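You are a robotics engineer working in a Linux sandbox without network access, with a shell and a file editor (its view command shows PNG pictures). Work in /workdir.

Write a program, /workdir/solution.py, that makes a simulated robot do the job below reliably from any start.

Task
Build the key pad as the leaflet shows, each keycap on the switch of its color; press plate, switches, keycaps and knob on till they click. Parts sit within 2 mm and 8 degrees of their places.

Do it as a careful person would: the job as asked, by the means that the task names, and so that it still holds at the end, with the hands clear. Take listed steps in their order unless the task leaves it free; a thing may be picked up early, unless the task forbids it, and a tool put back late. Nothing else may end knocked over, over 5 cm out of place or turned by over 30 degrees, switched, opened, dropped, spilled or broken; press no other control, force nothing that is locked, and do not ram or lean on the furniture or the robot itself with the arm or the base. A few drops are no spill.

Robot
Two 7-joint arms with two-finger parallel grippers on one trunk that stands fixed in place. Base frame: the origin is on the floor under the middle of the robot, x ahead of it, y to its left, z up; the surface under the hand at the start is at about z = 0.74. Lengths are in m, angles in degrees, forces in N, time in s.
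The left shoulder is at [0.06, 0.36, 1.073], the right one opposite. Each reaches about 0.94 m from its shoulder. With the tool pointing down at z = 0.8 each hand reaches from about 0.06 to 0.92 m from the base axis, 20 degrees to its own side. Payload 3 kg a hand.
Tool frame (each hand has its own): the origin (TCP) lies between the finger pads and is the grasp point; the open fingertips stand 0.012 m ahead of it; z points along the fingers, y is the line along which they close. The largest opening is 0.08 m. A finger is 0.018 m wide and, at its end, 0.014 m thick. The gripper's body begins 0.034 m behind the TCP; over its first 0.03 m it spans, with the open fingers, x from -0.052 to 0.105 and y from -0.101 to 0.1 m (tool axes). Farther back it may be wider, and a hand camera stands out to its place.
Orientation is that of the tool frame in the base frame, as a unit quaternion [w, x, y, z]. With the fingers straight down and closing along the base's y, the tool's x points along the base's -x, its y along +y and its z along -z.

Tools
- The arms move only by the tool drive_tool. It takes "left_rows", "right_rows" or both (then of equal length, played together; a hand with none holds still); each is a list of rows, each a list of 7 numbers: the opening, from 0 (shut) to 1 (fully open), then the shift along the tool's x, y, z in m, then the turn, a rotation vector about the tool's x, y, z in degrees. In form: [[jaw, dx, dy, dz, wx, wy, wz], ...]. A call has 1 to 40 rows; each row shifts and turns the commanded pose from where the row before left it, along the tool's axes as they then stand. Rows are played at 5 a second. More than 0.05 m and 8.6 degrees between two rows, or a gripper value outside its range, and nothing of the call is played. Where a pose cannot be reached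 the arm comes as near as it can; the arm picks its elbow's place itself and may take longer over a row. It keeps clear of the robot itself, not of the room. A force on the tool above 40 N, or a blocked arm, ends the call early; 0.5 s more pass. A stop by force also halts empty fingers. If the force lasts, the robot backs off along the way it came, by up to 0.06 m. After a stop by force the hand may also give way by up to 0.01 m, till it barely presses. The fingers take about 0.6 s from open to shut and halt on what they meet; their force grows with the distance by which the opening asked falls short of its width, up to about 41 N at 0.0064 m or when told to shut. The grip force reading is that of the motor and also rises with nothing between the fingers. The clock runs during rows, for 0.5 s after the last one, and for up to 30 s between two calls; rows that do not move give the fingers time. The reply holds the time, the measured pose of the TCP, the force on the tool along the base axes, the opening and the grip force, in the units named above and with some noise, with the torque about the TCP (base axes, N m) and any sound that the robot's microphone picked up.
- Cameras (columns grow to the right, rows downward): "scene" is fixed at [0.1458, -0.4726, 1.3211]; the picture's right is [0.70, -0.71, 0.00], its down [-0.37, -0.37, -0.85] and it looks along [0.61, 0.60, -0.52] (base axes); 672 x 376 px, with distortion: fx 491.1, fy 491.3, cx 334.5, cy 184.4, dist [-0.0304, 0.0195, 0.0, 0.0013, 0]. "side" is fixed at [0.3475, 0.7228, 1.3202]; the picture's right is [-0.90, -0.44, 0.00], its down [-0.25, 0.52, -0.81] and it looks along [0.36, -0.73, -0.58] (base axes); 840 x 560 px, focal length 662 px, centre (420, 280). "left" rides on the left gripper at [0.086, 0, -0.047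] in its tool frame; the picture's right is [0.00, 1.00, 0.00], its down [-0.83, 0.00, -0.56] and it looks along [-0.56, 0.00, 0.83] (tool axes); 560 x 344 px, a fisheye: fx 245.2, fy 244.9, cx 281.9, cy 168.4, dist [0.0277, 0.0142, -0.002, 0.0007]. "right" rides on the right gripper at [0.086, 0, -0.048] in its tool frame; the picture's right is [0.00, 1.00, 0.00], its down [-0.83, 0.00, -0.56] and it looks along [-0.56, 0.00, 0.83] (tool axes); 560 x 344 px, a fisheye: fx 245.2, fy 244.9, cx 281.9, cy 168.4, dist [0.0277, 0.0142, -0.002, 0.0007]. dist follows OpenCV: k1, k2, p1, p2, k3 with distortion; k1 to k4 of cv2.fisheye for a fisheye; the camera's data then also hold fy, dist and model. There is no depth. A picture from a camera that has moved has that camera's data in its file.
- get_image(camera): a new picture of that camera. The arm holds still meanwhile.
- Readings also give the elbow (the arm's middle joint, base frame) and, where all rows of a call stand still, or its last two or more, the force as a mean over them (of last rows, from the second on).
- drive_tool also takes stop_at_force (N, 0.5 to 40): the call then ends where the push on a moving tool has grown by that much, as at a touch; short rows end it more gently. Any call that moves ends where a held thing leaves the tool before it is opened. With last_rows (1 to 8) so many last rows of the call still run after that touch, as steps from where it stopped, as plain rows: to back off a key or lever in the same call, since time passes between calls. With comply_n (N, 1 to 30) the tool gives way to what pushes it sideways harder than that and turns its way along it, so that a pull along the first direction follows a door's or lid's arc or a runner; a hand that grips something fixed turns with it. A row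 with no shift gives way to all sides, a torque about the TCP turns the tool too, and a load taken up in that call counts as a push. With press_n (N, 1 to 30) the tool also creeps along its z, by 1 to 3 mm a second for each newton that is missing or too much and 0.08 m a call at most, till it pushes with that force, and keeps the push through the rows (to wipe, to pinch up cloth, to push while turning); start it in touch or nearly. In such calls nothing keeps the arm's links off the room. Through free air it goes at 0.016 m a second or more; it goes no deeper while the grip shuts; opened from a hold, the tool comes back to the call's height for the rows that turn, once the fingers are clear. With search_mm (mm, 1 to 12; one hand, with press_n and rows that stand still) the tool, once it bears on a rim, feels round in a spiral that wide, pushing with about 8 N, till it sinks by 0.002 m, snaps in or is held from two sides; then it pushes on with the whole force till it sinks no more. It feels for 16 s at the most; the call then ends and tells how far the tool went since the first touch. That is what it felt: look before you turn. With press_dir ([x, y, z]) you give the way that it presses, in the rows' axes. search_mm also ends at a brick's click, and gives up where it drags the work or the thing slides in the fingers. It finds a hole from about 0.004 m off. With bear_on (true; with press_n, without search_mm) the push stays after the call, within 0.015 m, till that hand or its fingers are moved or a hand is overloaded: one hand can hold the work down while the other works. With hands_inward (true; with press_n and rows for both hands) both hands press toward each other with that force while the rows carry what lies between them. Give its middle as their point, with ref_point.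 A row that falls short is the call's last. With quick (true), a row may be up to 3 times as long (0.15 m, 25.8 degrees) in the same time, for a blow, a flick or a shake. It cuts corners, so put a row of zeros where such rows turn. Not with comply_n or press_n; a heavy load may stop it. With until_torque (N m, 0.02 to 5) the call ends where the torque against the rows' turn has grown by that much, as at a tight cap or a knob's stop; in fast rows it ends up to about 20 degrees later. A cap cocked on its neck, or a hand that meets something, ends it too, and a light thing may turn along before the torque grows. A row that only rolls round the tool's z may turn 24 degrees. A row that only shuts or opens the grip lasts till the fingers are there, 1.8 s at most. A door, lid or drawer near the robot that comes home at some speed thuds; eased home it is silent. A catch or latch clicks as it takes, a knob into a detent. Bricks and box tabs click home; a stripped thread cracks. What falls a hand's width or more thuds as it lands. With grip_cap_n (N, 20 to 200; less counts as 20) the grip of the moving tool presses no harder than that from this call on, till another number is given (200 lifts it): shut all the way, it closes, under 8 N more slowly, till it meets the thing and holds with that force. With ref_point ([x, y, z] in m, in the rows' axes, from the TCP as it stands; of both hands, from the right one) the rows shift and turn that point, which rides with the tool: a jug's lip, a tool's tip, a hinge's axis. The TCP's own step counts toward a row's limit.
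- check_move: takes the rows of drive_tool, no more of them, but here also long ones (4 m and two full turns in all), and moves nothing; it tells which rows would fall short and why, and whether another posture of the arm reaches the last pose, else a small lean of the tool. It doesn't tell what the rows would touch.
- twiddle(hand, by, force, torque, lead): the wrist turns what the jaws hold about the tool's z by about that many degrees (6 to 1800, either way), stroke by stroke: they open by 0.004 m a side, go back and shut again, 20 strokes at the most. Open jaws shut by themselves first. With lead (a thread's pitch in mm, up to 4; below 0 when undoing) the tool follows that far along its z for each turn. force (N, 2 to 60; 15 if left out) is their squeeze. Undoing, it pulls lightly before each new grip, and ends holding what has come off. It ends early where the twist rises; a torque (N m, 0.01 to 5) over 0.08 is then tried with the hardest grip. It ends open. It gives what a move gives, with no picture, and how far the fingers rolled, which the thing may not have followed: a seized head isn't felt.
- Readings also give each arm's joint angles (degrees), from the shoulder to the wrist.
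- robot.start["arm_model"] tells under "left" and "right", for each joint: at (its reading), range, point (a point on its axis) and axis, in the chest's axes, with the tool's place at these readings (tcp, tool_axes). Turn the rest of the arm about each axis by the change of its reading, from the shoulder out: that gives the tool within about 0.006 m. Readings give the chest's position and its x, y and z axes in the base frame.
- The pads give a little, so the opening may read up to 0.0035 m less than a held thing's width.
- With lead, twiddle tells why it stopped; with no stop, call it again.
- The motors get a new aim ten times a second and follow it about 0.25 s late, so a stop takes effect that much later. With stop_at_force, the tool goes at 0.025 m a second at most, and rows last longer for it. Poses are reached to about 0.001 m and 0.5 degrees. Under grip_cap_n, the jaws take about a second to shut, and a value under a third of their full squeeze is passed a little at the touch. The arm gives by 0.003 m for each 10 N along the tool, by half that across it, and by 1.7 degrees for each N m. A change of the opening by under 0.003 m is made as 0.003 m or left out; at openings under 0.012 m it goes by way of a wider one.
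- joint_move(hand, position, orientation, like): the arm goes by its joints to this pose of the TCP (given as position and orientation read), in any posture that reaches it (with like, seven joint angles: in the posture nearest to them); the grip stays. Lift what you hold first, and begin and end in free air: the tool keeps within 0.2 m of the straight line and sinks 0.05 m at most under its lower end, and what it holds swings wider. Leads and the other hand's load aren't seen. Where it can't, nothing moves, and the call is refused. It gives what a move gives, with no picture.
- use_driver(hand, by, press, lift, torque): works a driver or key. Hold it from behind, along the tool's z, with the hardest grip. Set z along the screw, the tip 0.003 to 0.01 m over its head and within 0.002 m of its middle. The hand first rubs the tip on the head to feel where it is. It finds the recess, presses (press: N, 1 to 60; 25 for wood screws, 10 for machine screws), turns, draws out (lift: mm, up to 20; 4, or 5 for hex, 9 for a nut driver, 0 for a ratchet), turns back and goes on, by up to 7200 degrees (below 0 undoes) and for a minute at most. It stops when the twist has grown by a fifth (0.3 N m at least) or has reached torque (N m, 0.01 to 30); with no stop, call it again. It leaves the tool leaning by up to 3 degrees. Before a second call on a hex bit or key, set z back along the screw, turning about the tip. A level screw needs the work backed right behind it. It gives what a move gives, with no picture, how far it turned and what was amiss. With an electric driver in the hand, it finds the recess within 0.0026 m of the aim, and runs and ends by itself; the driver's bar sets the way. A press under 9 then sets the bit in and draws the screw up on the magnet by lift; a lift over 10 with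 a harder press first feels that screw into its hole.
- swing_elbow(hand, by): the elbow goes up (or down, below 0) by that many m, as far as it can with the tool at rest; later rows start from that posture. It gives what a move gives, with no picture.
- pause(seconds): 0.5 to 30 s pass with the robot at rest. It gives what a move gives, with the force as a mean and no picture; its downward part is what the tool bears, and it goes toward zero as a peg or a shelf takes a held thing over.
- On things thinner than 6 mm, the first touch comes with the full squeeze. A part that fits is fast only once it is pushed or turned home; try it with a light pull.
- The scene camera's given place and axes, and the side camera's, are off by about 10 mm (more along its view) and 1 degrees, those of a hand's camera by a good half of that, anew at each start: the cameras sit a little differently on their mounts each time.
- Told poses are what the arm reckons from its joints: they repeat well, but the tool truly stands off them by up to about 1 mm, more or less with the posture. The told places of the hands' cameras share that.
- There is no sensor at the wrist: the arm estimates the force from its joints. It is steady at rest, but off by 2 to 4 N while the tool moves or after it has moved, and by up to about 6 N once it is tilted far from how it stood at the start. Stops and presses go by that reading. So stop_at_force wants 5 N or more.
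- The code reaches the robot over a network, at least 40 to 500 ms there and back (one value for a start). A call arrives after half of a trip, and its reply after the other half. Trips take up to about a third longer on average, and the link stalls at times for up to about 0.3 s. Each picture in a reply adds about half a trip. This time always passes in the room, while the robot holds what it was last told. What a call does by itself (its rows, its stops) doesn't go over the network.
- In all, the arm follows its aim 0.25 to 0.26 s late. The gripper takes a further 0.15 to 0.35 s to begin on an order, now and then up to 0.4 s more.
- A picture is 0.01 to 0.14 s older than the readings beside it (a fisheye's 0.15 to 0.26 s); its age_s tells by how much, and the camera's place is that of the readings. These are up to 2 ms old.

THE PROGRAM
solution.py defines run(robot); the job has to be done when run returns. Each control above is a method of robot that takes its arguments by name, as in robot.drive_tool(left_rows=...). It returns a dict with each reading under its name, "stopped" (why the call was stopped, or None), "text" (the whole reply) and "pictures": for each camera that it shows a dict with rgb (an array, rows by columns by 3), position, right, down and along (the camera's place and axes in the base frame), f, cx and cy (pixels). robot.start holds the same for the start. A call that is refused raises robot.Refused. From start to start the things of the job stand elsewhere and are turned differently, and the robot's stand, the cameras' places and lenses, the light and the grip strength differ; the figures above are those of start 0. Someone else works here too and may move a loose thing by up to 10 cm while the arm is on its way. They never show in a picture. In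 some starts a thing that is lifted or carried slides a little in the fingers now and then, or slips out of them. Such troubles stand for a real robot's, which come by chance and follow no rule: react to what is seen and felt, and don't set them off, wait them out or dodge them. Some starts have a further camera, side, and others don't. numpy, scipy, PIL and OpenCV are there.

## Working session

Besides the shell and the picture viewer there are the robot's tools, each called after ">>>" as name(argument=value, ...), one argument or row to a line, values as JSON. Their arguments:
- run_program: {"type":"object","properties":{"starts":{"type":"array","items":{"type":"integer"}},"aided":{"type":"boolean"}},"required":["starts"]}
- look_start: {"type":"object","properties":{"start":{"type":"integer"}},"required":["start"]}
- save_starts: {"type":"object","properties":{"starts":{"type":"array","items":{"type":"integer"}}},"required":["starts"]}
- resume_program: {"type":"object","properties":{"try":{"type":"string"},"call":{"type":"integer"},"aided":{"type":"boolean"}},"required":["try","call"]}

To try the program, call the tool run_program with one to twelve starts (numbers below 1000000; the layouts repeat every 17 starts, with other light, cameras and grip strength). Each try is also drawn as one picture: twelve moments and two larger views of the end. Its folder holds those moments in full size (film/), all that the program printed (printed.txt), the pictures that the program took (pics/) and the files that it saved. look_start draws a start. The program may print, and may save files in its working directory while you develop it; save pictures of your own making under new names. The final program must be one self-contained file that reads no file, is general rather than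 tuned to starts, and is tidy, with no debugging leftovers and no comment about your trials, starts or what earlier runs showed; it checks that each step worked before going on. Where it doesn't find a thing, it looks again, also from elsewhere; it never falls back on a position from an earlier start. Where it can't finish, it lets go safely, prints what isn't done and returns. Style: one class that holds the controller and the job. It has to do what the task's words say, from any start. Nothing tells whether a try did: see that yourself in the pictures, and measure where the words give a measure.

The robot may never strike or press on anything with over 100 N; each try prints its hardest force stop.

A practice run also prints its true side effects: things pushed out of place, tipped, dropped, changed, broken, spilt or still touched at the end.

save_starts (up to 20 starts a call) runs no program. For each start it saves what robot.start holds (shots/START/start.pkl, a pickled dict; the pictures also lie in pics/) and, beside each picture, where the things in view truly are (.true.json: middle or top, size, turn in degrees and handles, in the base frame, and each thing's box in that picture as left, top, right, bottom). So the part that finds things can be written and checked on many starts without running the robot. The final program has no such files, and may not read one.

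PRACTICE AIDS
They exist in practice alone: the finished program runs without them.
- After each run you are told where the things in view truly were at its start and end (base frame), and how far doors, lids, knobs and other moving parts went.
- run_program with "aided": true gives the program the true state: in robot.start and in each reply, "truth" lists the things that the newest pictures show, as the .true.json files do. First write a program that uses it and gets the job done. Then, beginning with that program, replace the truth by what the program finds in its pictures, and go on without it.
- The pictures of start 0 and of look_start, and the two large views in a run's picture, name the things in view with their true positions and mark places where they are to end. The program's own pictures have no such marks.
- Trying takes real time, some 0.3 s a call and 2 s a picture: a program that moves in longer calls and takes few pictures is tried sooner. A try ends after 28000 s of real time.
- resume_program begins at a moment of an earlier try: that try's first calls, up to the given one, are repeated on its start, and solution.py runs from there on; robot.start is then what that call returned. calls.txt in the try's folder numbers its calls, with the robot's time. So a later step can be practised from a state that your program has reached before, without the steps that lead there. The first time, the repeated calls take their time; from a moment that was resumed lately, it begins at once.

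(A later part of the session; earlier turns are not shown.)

View /workdir/runs/037_start1/film.png

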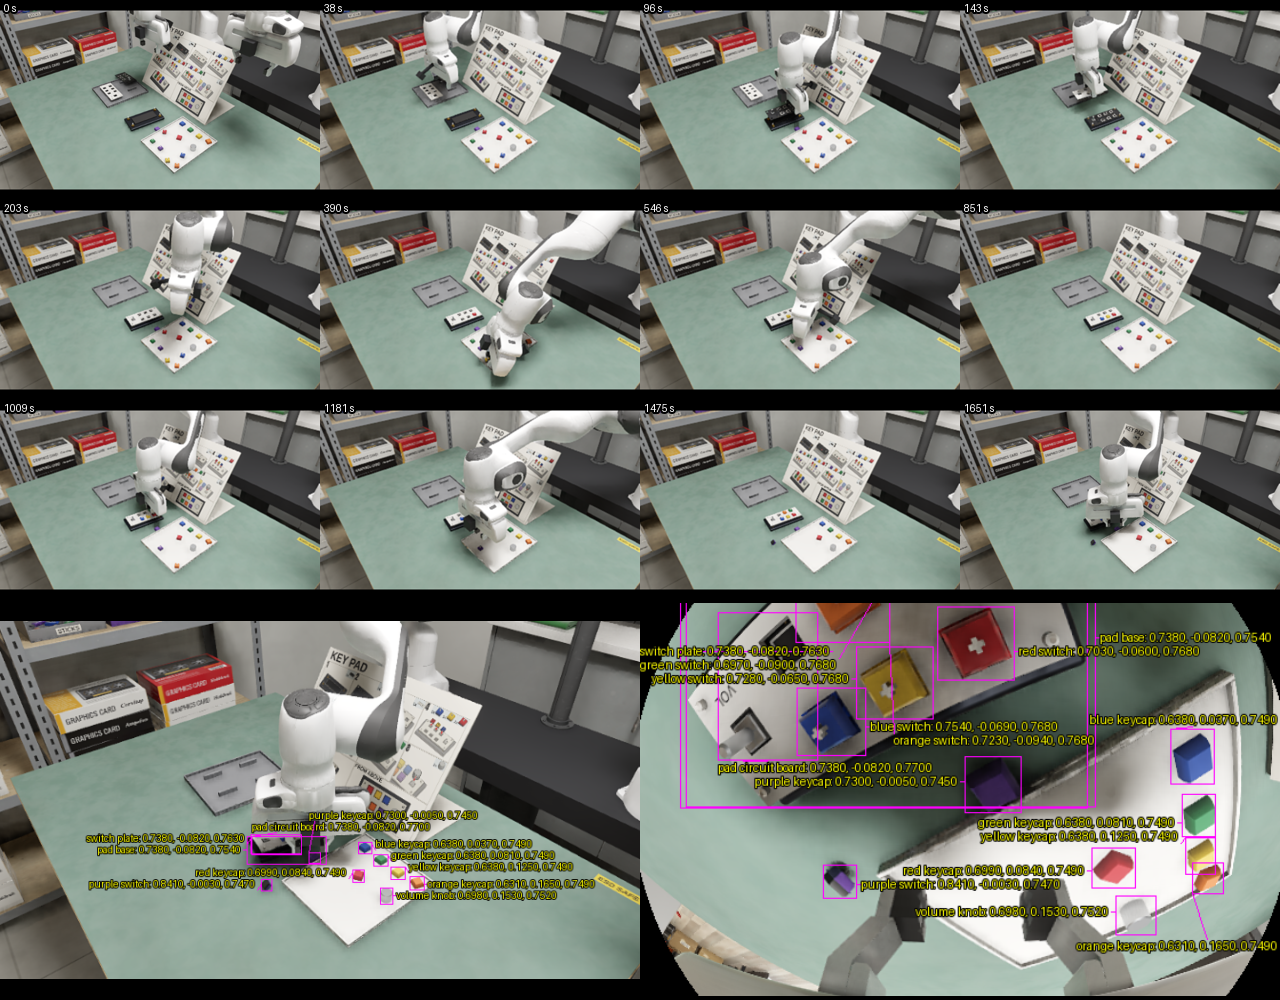

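```bash
cd /workdir && ls; ps aux | grep python | head; wc -l src/*.py; tail -40 v/sa.txt
```

```text
__pycache__
dev
mk.sh
pics
runs
shots
solution.py
src
start0
v
agent     4712  0.0  0.0   4320  2624 ?        S    07:05   0:00 grep python
  470 src/a_geom.py
   91 src/b_search.py
  166 src/c_parts.py
  160 src/d_space.py
  146 src/e_move.py
  225 src/f_look.py
  390 src/g_grasp.py
   75 src/h_job.py
    6 src/z_run.py
 1729 total
037_start1 32 40 None     tilt ['purple keycap']
037_start1 80 83 orange switch ghost ['purple switch']    
037_start1 done 21 133s
037_start3 61 64 blue switch     tilt ['red keycap']
```

```bash
cd /workdir && cat src/d_space.py src/e_move.py
```

```text
# ---------------------------------------------------------------------------- room to move

# In mm: the gripper's body, its camera, the flange and the last link; the forearm with its bulge; the upper arm.
HAND_BULK = [((-52, -101, -110), (33, 101, -34)), ((33, -20, -100), (106, 20, -34)),
             slab(50, 90, -150, -105), slab(50, 50, -270, -150)]
FOREARM_BULK = [((-390, -60, -62), (50, 60, 62)), ((-220, -130, -55), (50, 0, 55))]
UPPER_ARM_BULK = ((0, -110, -68), (380, 110, 68))


def finger_boxes(tool, narrow, wide):
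    """The room that the fingers take between two openings."""
    a, b = narrow / 2 / MM, wide / 2 / MM
    return [box(tool, (-w, s * (a + inner), z0), (w, s * (b + outer), z1)) for s in (-1, 1)
            for w, inner, outer, z0, z1 in ((9, 0, 14, -8, TIP / MM), (11, 4, 30, -40, -6))]


def clearance(boxes, obstacles, far=30 * MM):
    """The least gap between some boxes and a stack of others, below 0 where they overlap."""
    (pa, Ra, ha), (pb, Rb, hb) = stack(boxes), obstacles
    outside = np.abs(np.einsum("nmi,mij->nmj", pa[:, None] - pb, Rb)) - hb
    i, j = np.nonzero(norm(np.maximum(outside, 0)) - norm(ha)[:, None] < far)
    if not len(i):
        return far
    a, b = Ra[i].transpose(0, 2, 1), Rb[j].transpose(0, 2, 1)
    axes = np.concatenate([a, b, np.cross(a[:, :, None], b[:, None]).reshape(-1, 9, 3)], 1)
    size = norm(axes)
    apart = (np.abs(axes @ (pa[i] - pb[j])[..., None]) - np.abs(axes @ Ra[i]) @ ha[i][..., None]
             - np.abs(axes @ Rb[j]) @ hb[j][..., None])[..., 0]
    return min(far, np.where(size > 0.02, apart / np.maximum(size, 0.02), -1).max(1).min())


def pointing(yaw, lean=(0, 0, 0)):
    """The tool's axes: down, turned by yaw (at 0 its camera is toward the robot), then leant."""
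    return turn(lean) @ rot("z", yaw) @ TOOL_DOWN


def yaw_and_lean(R):
    axis = np.cross(-UP, R[:, 2])
    lean = unit(axis) * np.arctan2(norm(axis), -R[2, 2])
    return yaw_of(turn(-lean) @ R @ TOOL_DOWN), lean


def describe_arm(name, start):
    """An arm's measures, and the place of its camera in the tool's frame."""
    model = start["arm_model"][name]
    points = np.array(model["point"])
    chest = np.array(start["chest position"])
    back = (points[4] - model["tcp"]) @ np.array(model["tool_axes"][2])
    twist = np.sort(np.array(model["range"][6]) * -np.sign(np.dot(model["axis"][6], model["tool_axes"][2])))
    return Record(name=name, shoulder=chest + points[1], upper=norm(points[3] - points[1]),
                  fore=norm(points[4] - points[3]), length=-back, twist=twist,
                  offset=np.sqrt(norm(points[4] - model["tcp"]) ** 2 - back ** 2),
                  side=np.sign(points[1][1]), mount=np.zeros(6), level=None, jaw=1.0, held=None, view=None)


def posture(arm, tool):
    """How the arm stands, elbow up, at a pose of the tool: stretch, twist of the last joint, links."""
    z = tool.R[:, 2]
    flange = tool.p - arm.length * z
    forearm = unit(flange - arm.shoulder)
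    for _ in range(3):
        pivot = unit(np.cross(forearm, z))
        wrist = flange - arm.offset * np.cross(z, pivot)
        stretch = norm(wrist - arm.shoulder)
        line = (wrist - arm.shoulder) / stretch
        along = (stretch ** 2 + arm.upper ** 2 - arm.fore ** 2) / (2 * stretch)
        elbow = arm.shoulder + line * along + unit(UP - line * line[2]) * np.sqrt(max(arm.upper ** 2 - along ** 2, 0))
        forearm = unit(unit(wrist - elbow) - 0.2 * UP)
    middle = arm.twist.mean()
    twist = middle + wrap(-np.degrees(np.arctan2(*(pivot @ tool.R)[:2])) - middle)
    upper = unit(elbow - arm.shoulder)
    outward = unit(np.cross(UP, upper))
    links = [box(body("link", wrist, np.array([forearm, pivot * arm.side, np.cross(forearm, pivot)]).T), *corners)
             for corners in FOREARM_BULK]
    links.append(box(body("link", arm.shoulder, np.array([upper, outward, np.cross(upper, outward)]).T), *UPPER_ARM_BULK))
    return Record(stretch=stretch, twist=twist, links=links, wrist=wrist, elbow=elbow)


def between(arm, a, b, shift, angle):
    """Poses from one to another in bounded steps, turning the way that the last joint allows."""
    (yaw_a, lean_a), (yaw_b, lean_b) = yaw_and_lean(a.R), yaw_and_lean(b.R)
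    twist = posture(arm, b).twist - posture(arm, a).twist
    swing = twist + wrap(yaw_b - yaw_a - twist)
    count = int(max(norm(b.p - a.p) / shift, np.hypot(swing, np.degrees(norm(lean_b - lean_a))) / angle)) + 1
    return [body("tool", a.p + s * (b.p - a.p), pointing(yaw_a + s * swing, lean_a + s * (lean_b - lean_a)))
            for s in np.arange(1, count + 1) / count]


def lowest(boxes):
    middles, R, half = stack(boxes)
    return (middles[:, 2] - (np.abs(R[:, 2]) * half).sum(1)).min()


def rightings(held):
    """The leans of the tool about its closing line, those first at which what it holds is most upright."""
    return sorted(range(LEANS[0], LEANS[1] + 1, 2), key=lambda lean: tilt_of(TOOL_DOWN @ rot("y", lean) @ held.R))


def grips_of(part):
    """The ways to take a part, with their costs. With a square grip it can be put into its seat."""
    sizes, large, upright = FITS[part.kind], part.kind not in HEART, tilt_of(part.R) < 25
    swings = range(0, 360, 180 if large else 15 if part.kind == "knob" else 90)
    shifts = (0, 12, -12, 25, -25, 38, -38) if large else (0, 2, -2, 4, -4, 7, -7)
    skews = (0,) if not upright or part.kind == "knob" else (0, 6, -6, 12, -12, 18, -18) if large else (0, 18, -18, 35, -35)
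    loose = sizes.depths[1:] if large else sizes.depths if upright else np.array([2.5, 1, -0.6]) * MM
    if upright and part.kind == "switch":
        loose = [3.3 * MM, *loose]
    grips = []
    for swing, skew, lean in product(swings, skews, (0, -8, 8, -15, 15, 22, 29, 36, *LEANS)):
        R = part.R @ rot("z", swing) @ TOOL_DOWN
        slant = 0 if upright else np.degrees(np.arcsin(abs(R[2, 1])))
        if slant > (8 if part.kind == "knob" else 46):
            continue
        R = (R if upright else pointing(heading(R[:, 1]) - 90)) @ rot("x" if large else "z", skew) @ rot("y", lean)
        up = part.R[:, 2] @ R
        pitch = np.degrees(np.arctan2(up[0], -up[2]))
        cost = (abs(skew) + slant) / 4 + (abs(lean) / 12 if upright else max(pitch - LEANS[1], LEANS[0] - pitch, 0) / 2)
        width = sizes.width * (1 if part.kind == "knob" else np.abs(R[:, 1] @ part.R)[:2].sum())
        ahead, aside, tips = R[:, 2], (part.R if large else R)[:, 0], part.p + part.R[:, 2] * sizes.waist
        if large:
            tips = tips + ahead * abs(ahead @ part.R[:, 1]) * sizes.width / 2
        elif upright:
            # Leaning fingers grip with their lowest corner, so that has to come toward the part's middle.
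            ahead, aside, slope = -part.R[:, 2], np.cross(R[:, 1], -part.R[:, 2]), R[:, 2] - up[2] * part.R[:, 2]
            tips = tips + 9 * MM * (slope - norm(slope) * ahead)
        exact = sizes.depths if upright and lean == skew == 0 else []
        for (rank, depth), shift in product([*enumerate(exact), *enumerate(loose, len(exact))], shifts):
            grips.append(Record(p=tips + ahead * depth + aside * shift * MM - TIP * R[:, 2], R=R, span=width,
                                width=min(sizes.width, width), middle=sizes.waist * UP,
                                deeper=large * (sizes.depths[0] - depth), square=rank < len(exact) and abs(shift) != 7,
                                cost=cost + rank * (1 + abs(lean) / 8) + abs(shift) / (15 if large else 2)))
    for swing, lean in product(range(0, 360, 90), (0, -15, 15) if part.kind == "board" else ()):
        R, middle = part.R @ rot("z", swing) @ TOOL_DOWN @ rot("y", lean), SHAFT + 4 * MM * UP
        grips.append(Record(p=part.p + part.R @ middle + R[:, 2] * ((2 - abs(lean) / 7) * MM - TIP), R=R, width=14 * MM,
                            span=14 * MM, middle=middle, deeper=0, square=False, cost=abs(lean) / 5))
    return grips


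def gripped(part, tool, middle):
    """A part in the tool's frame, once the fingers have centred a point of it and turned its sides their way."""
    held = relative(part, tool)
    centred = (held.p + held.R @ middle) * [1, 0, 1]
    if part.kind != "knob":
        side = max((sign * axis for axis in held.R.T[:2] for sign in (1, -1)), key=lambda axis: axis[1])
        held.R = turn(unit(np.cross(side, [0, 1, 0])) * np.arccos(min(side[1], 1))) @ held.R
    held.p = centred - held.R @ middle
    return held


def has_room(part, obstacles):
    """Whether there is room for the fingers round a small part, or at the long edges of a large one."""
    R = rot("z", yaw_of(part.R))
    if part.kind in HEART:
        spaces = [(np.r_[heart(part)[:2], lowest(boxes_of(part)) + 17 * MM], R, np.array([27, 27, 15]) * MM)]
    else:
        spaces = [(part.p + (side * (29 * part.R[:, 1] + 12 * R[:, 1]) + 15 * UP) * MM, R, np.array([16, 12, 15]) * MM)
                  for side in (-1, 1)]
    return clearance(spaces, obstacles) > 0


# ---------------------------------------------------------------------------- the robot and its job

class KeyPadBuilder:
    """Controls the robot and builds the key pad. A step that goes wrong raises RuntimeError."""

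    def __init__(self, robot):
        self.robot = robot
        self.readings = dict(robot.start)
        self.arms = [describe_arm(name, robot.start) for name in ("left", "right")]
        self.arm = self.builder = self.arms[0]
        self.things = {"table": body("table", TABLE * UP)}
        self.pad = "base"
        self.colours = []
        self.todo = ["the whole pad"]
        self.bad_grips, self.misses = [], 0
        self.clicks = 0
        self.chance = np.random.default_rng(0)

    # ------------------------------------------------------------------------ moving

    def tool(self):
        w, x, y, z = self.readings[self.arm.name + "_orientation"]
        return body("tool", self.readings[self.arm.name + "_position"], Rotation.from_quat([x, y, z, w]).as_matrix())

    def width(self):
        return self.readings[self.arm.name + "_gripper_width"]

    def force(self):
        name = self.arm.name
        return np.array(self.readings.get(name + "_mean force", self.readings[name + "_ft_force"]))

    def call(self, control, **arguments):
        """Uses one of the robot's controls and counts the clicks that were heard."""
        reply = getattr(self.robot, control)(**arguments)
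        self.clicks += sum(line.startswith("heard") and ("snap" in line or "click" in line)
                           for line in reply["text"].splitlines())
        return reply

    def play(self, poses, rest, **options):
        """Drives the hand through the poses, then rests for some rows; tells whether a force stopped it."""
        rows, last = [], self.tool()
        for pose in poses + [poses[-1] if poses else last] * rest:
            step = relative(pose, last)
            rows.append([self.arm.jaw, *step.p.tolist(), *np.degrees(turn_of(step.R)).tolist()])
            last = pose
        for first in range(0, len(rows), 40):
            self.readings = self.call("drive_tool", **{self.arm.name + "_rows": rows[first:first + 40]}, **options)
            stopped = self.readings["stopped"]
            if stopped and "left the tool" in stopped:
                self.note_loss()
            if stopped:
                return True
        return False

    def note_loss(self):
        """The held part has left the fingers: it is to be looked for under them."""
        if self.arm.held:
            part = placed(self.arm.held, self.tool())
            self.things[part.name] = body(part.kind, [*part.p[:2], TABLE + 3 * MM], rot("z", yaw_of(part.R)), part.colour)
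            self.arm.held = None
            raise RuntimeError(f"the {part.name} has slipped out of the fingers")

    def go(self, goal, step=10 * MM, rest=2, **options):
        """A short straight move. It is made in whole millimetres, as the arm rounds its aim to them."""
        start = self.tool()
        R = goal.R if norm(turn_of(start.R.T @ goal.R)) > 0.007 else start.R
        end = body("tool", start.p + np.round(goal.p - start.p, 3), R)
        return self.play(between(self.arm, start, end, step, 6), rest, **options)

    def shift(self, way, **options):
        tool = self.tool()
        return self.go(body("tool", tool.p + way, tool.R), **options)

    def settle(self, goal):
        """Comes as near to a pose as the arm can aim."""
        for _ in range(3):
            if self.go(goal, 5 * MM):
                raise RuntimeError("the hand has met something on its way")
            if np.abs(self.tool().p - goal.p).max() < 0.6 * MM:
                return

    def set_jaw(self, opening, rest=5):
        self.arm.jaw = float(np.clip(opening / OPENING, 0, 1))
        self.play([], rest)

    def obstacles(self, *but):
        return stack(boxes_of(*(part for name, thing in self.things.items() if name not in but
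                                for part in with_load(thing))))

    def in_reach(self, arm, pose, obstacles, stretch=STRETCH):
        """Whether an arm can take a pose, with its links and the gripper's body clear of everything."""
        stand = posture(arm, pose)
        return (stand.stretch < stretch and arm.twist[0] + 8 < stand.twist < arm.twist[1] - 8
                and clearance([box(pose, *corners) for corners in HAND_BULK] + stand.links, obstacles, 5 * MM) > 4 * MM)

    def held_boxes(self, pose):
        return boxes_of(placed(self.arm.held, pose)) if self.arm.held else []

    def front_boxes(self, pose, play):
        """The room that the fingers take if they open by some play, with what they hold."""
        return finger_boxes(pose, self.width(), self.width() + play) + self.held_boxes(pose)

    def is_free(self, pose, obstacles, stretch=STRETCH):
        """Whether the hand can pass a pose, with room to spare for its fingers and what they hold."""
        boxes = self.front_boxes(pose, max(self.arm.jaw * OPENING - self.width(), 0))
        return (lowest(boxes) > TABLE + 25 * MM and clearance(boxes, obstacles, 8 * MM) > 7 * MM
                and self.in_reach(self.arm, pose, obstacles, stretch))

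    def raise_elbow(self):
        """The elbow strays as the hand turns: this brings it back up, clear of the leaflet."""
        if norm(self.readings[self.arm.name + "_elbow"] - posture(self.arm, self.tool()).elbow) > 40 * MM:
            self.readings = self.call("swing_elbow", hand=self.arm.name, by=0.3)

    def travel(self, goal, rest=4):
        """Goes up as far as is needed, across, and down to a pose."""
        arm, start, obstacles = self.arm, self.tool(), self.obstacles()
        turning = abs(posture(arm, goal).twist - posture(arm, start).twist) > 45
        for level in np.arange(min(start.p[2], goal.p[2]), PARK[2] + 0.05, 8 * MM):
            a, b = (body("tool", [*pose.p[:2], max(pose.p[2], level)], pose.R) for pose in (start, goal))
            if all(self.is_free(pose, obstacles, STRETCH + 0.012) for pose in between(arm, a, b, 10 * MM, 6)[::-1]):
                break
        else:
            raise RuntimeError("there is no free way for the hand")
        stops = [start, raised(a, 0.03 * turning), raised(b, 0.03 * turning), goal]
        legs = [between(arm, first, last, 0.015 if arm.held else 0.035, 7.5) + [last]
                if norm(last.p - first.p) > 1e-4 or first is stops[1] else [] for first, last in zip(stops, stops[1:])]
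        for poses, rows in ((legs[0] + legs[1], 1), (legs[2], rest - 1)) if turning else ((sum(legs, []), rest - 1),):
            if self.play(poses, rows):
                raise RuntimeError("the hand has met something on its way")
            if rows == 1:
                self.raise_elbow()
        miss = relative(self.tool(), goal)
        if norm(miss.p) > 6 * MM or norm(turn_of(miss.R)) > 0.05:
            raise RuntimeError("the hand has not reached its aim")

    def park(self):
        self.travel(body("tool", PARK * [1, self.arm.side, 1], TOOL_DOWN), rest=2)

    def use(self, arm):
        """Lets one arm work; the other one makes room."""
        if arm is not self.arm:
            self.park()
            self.arm = arm
            self.things["table"].p[2] = arm.level or TABLE
```

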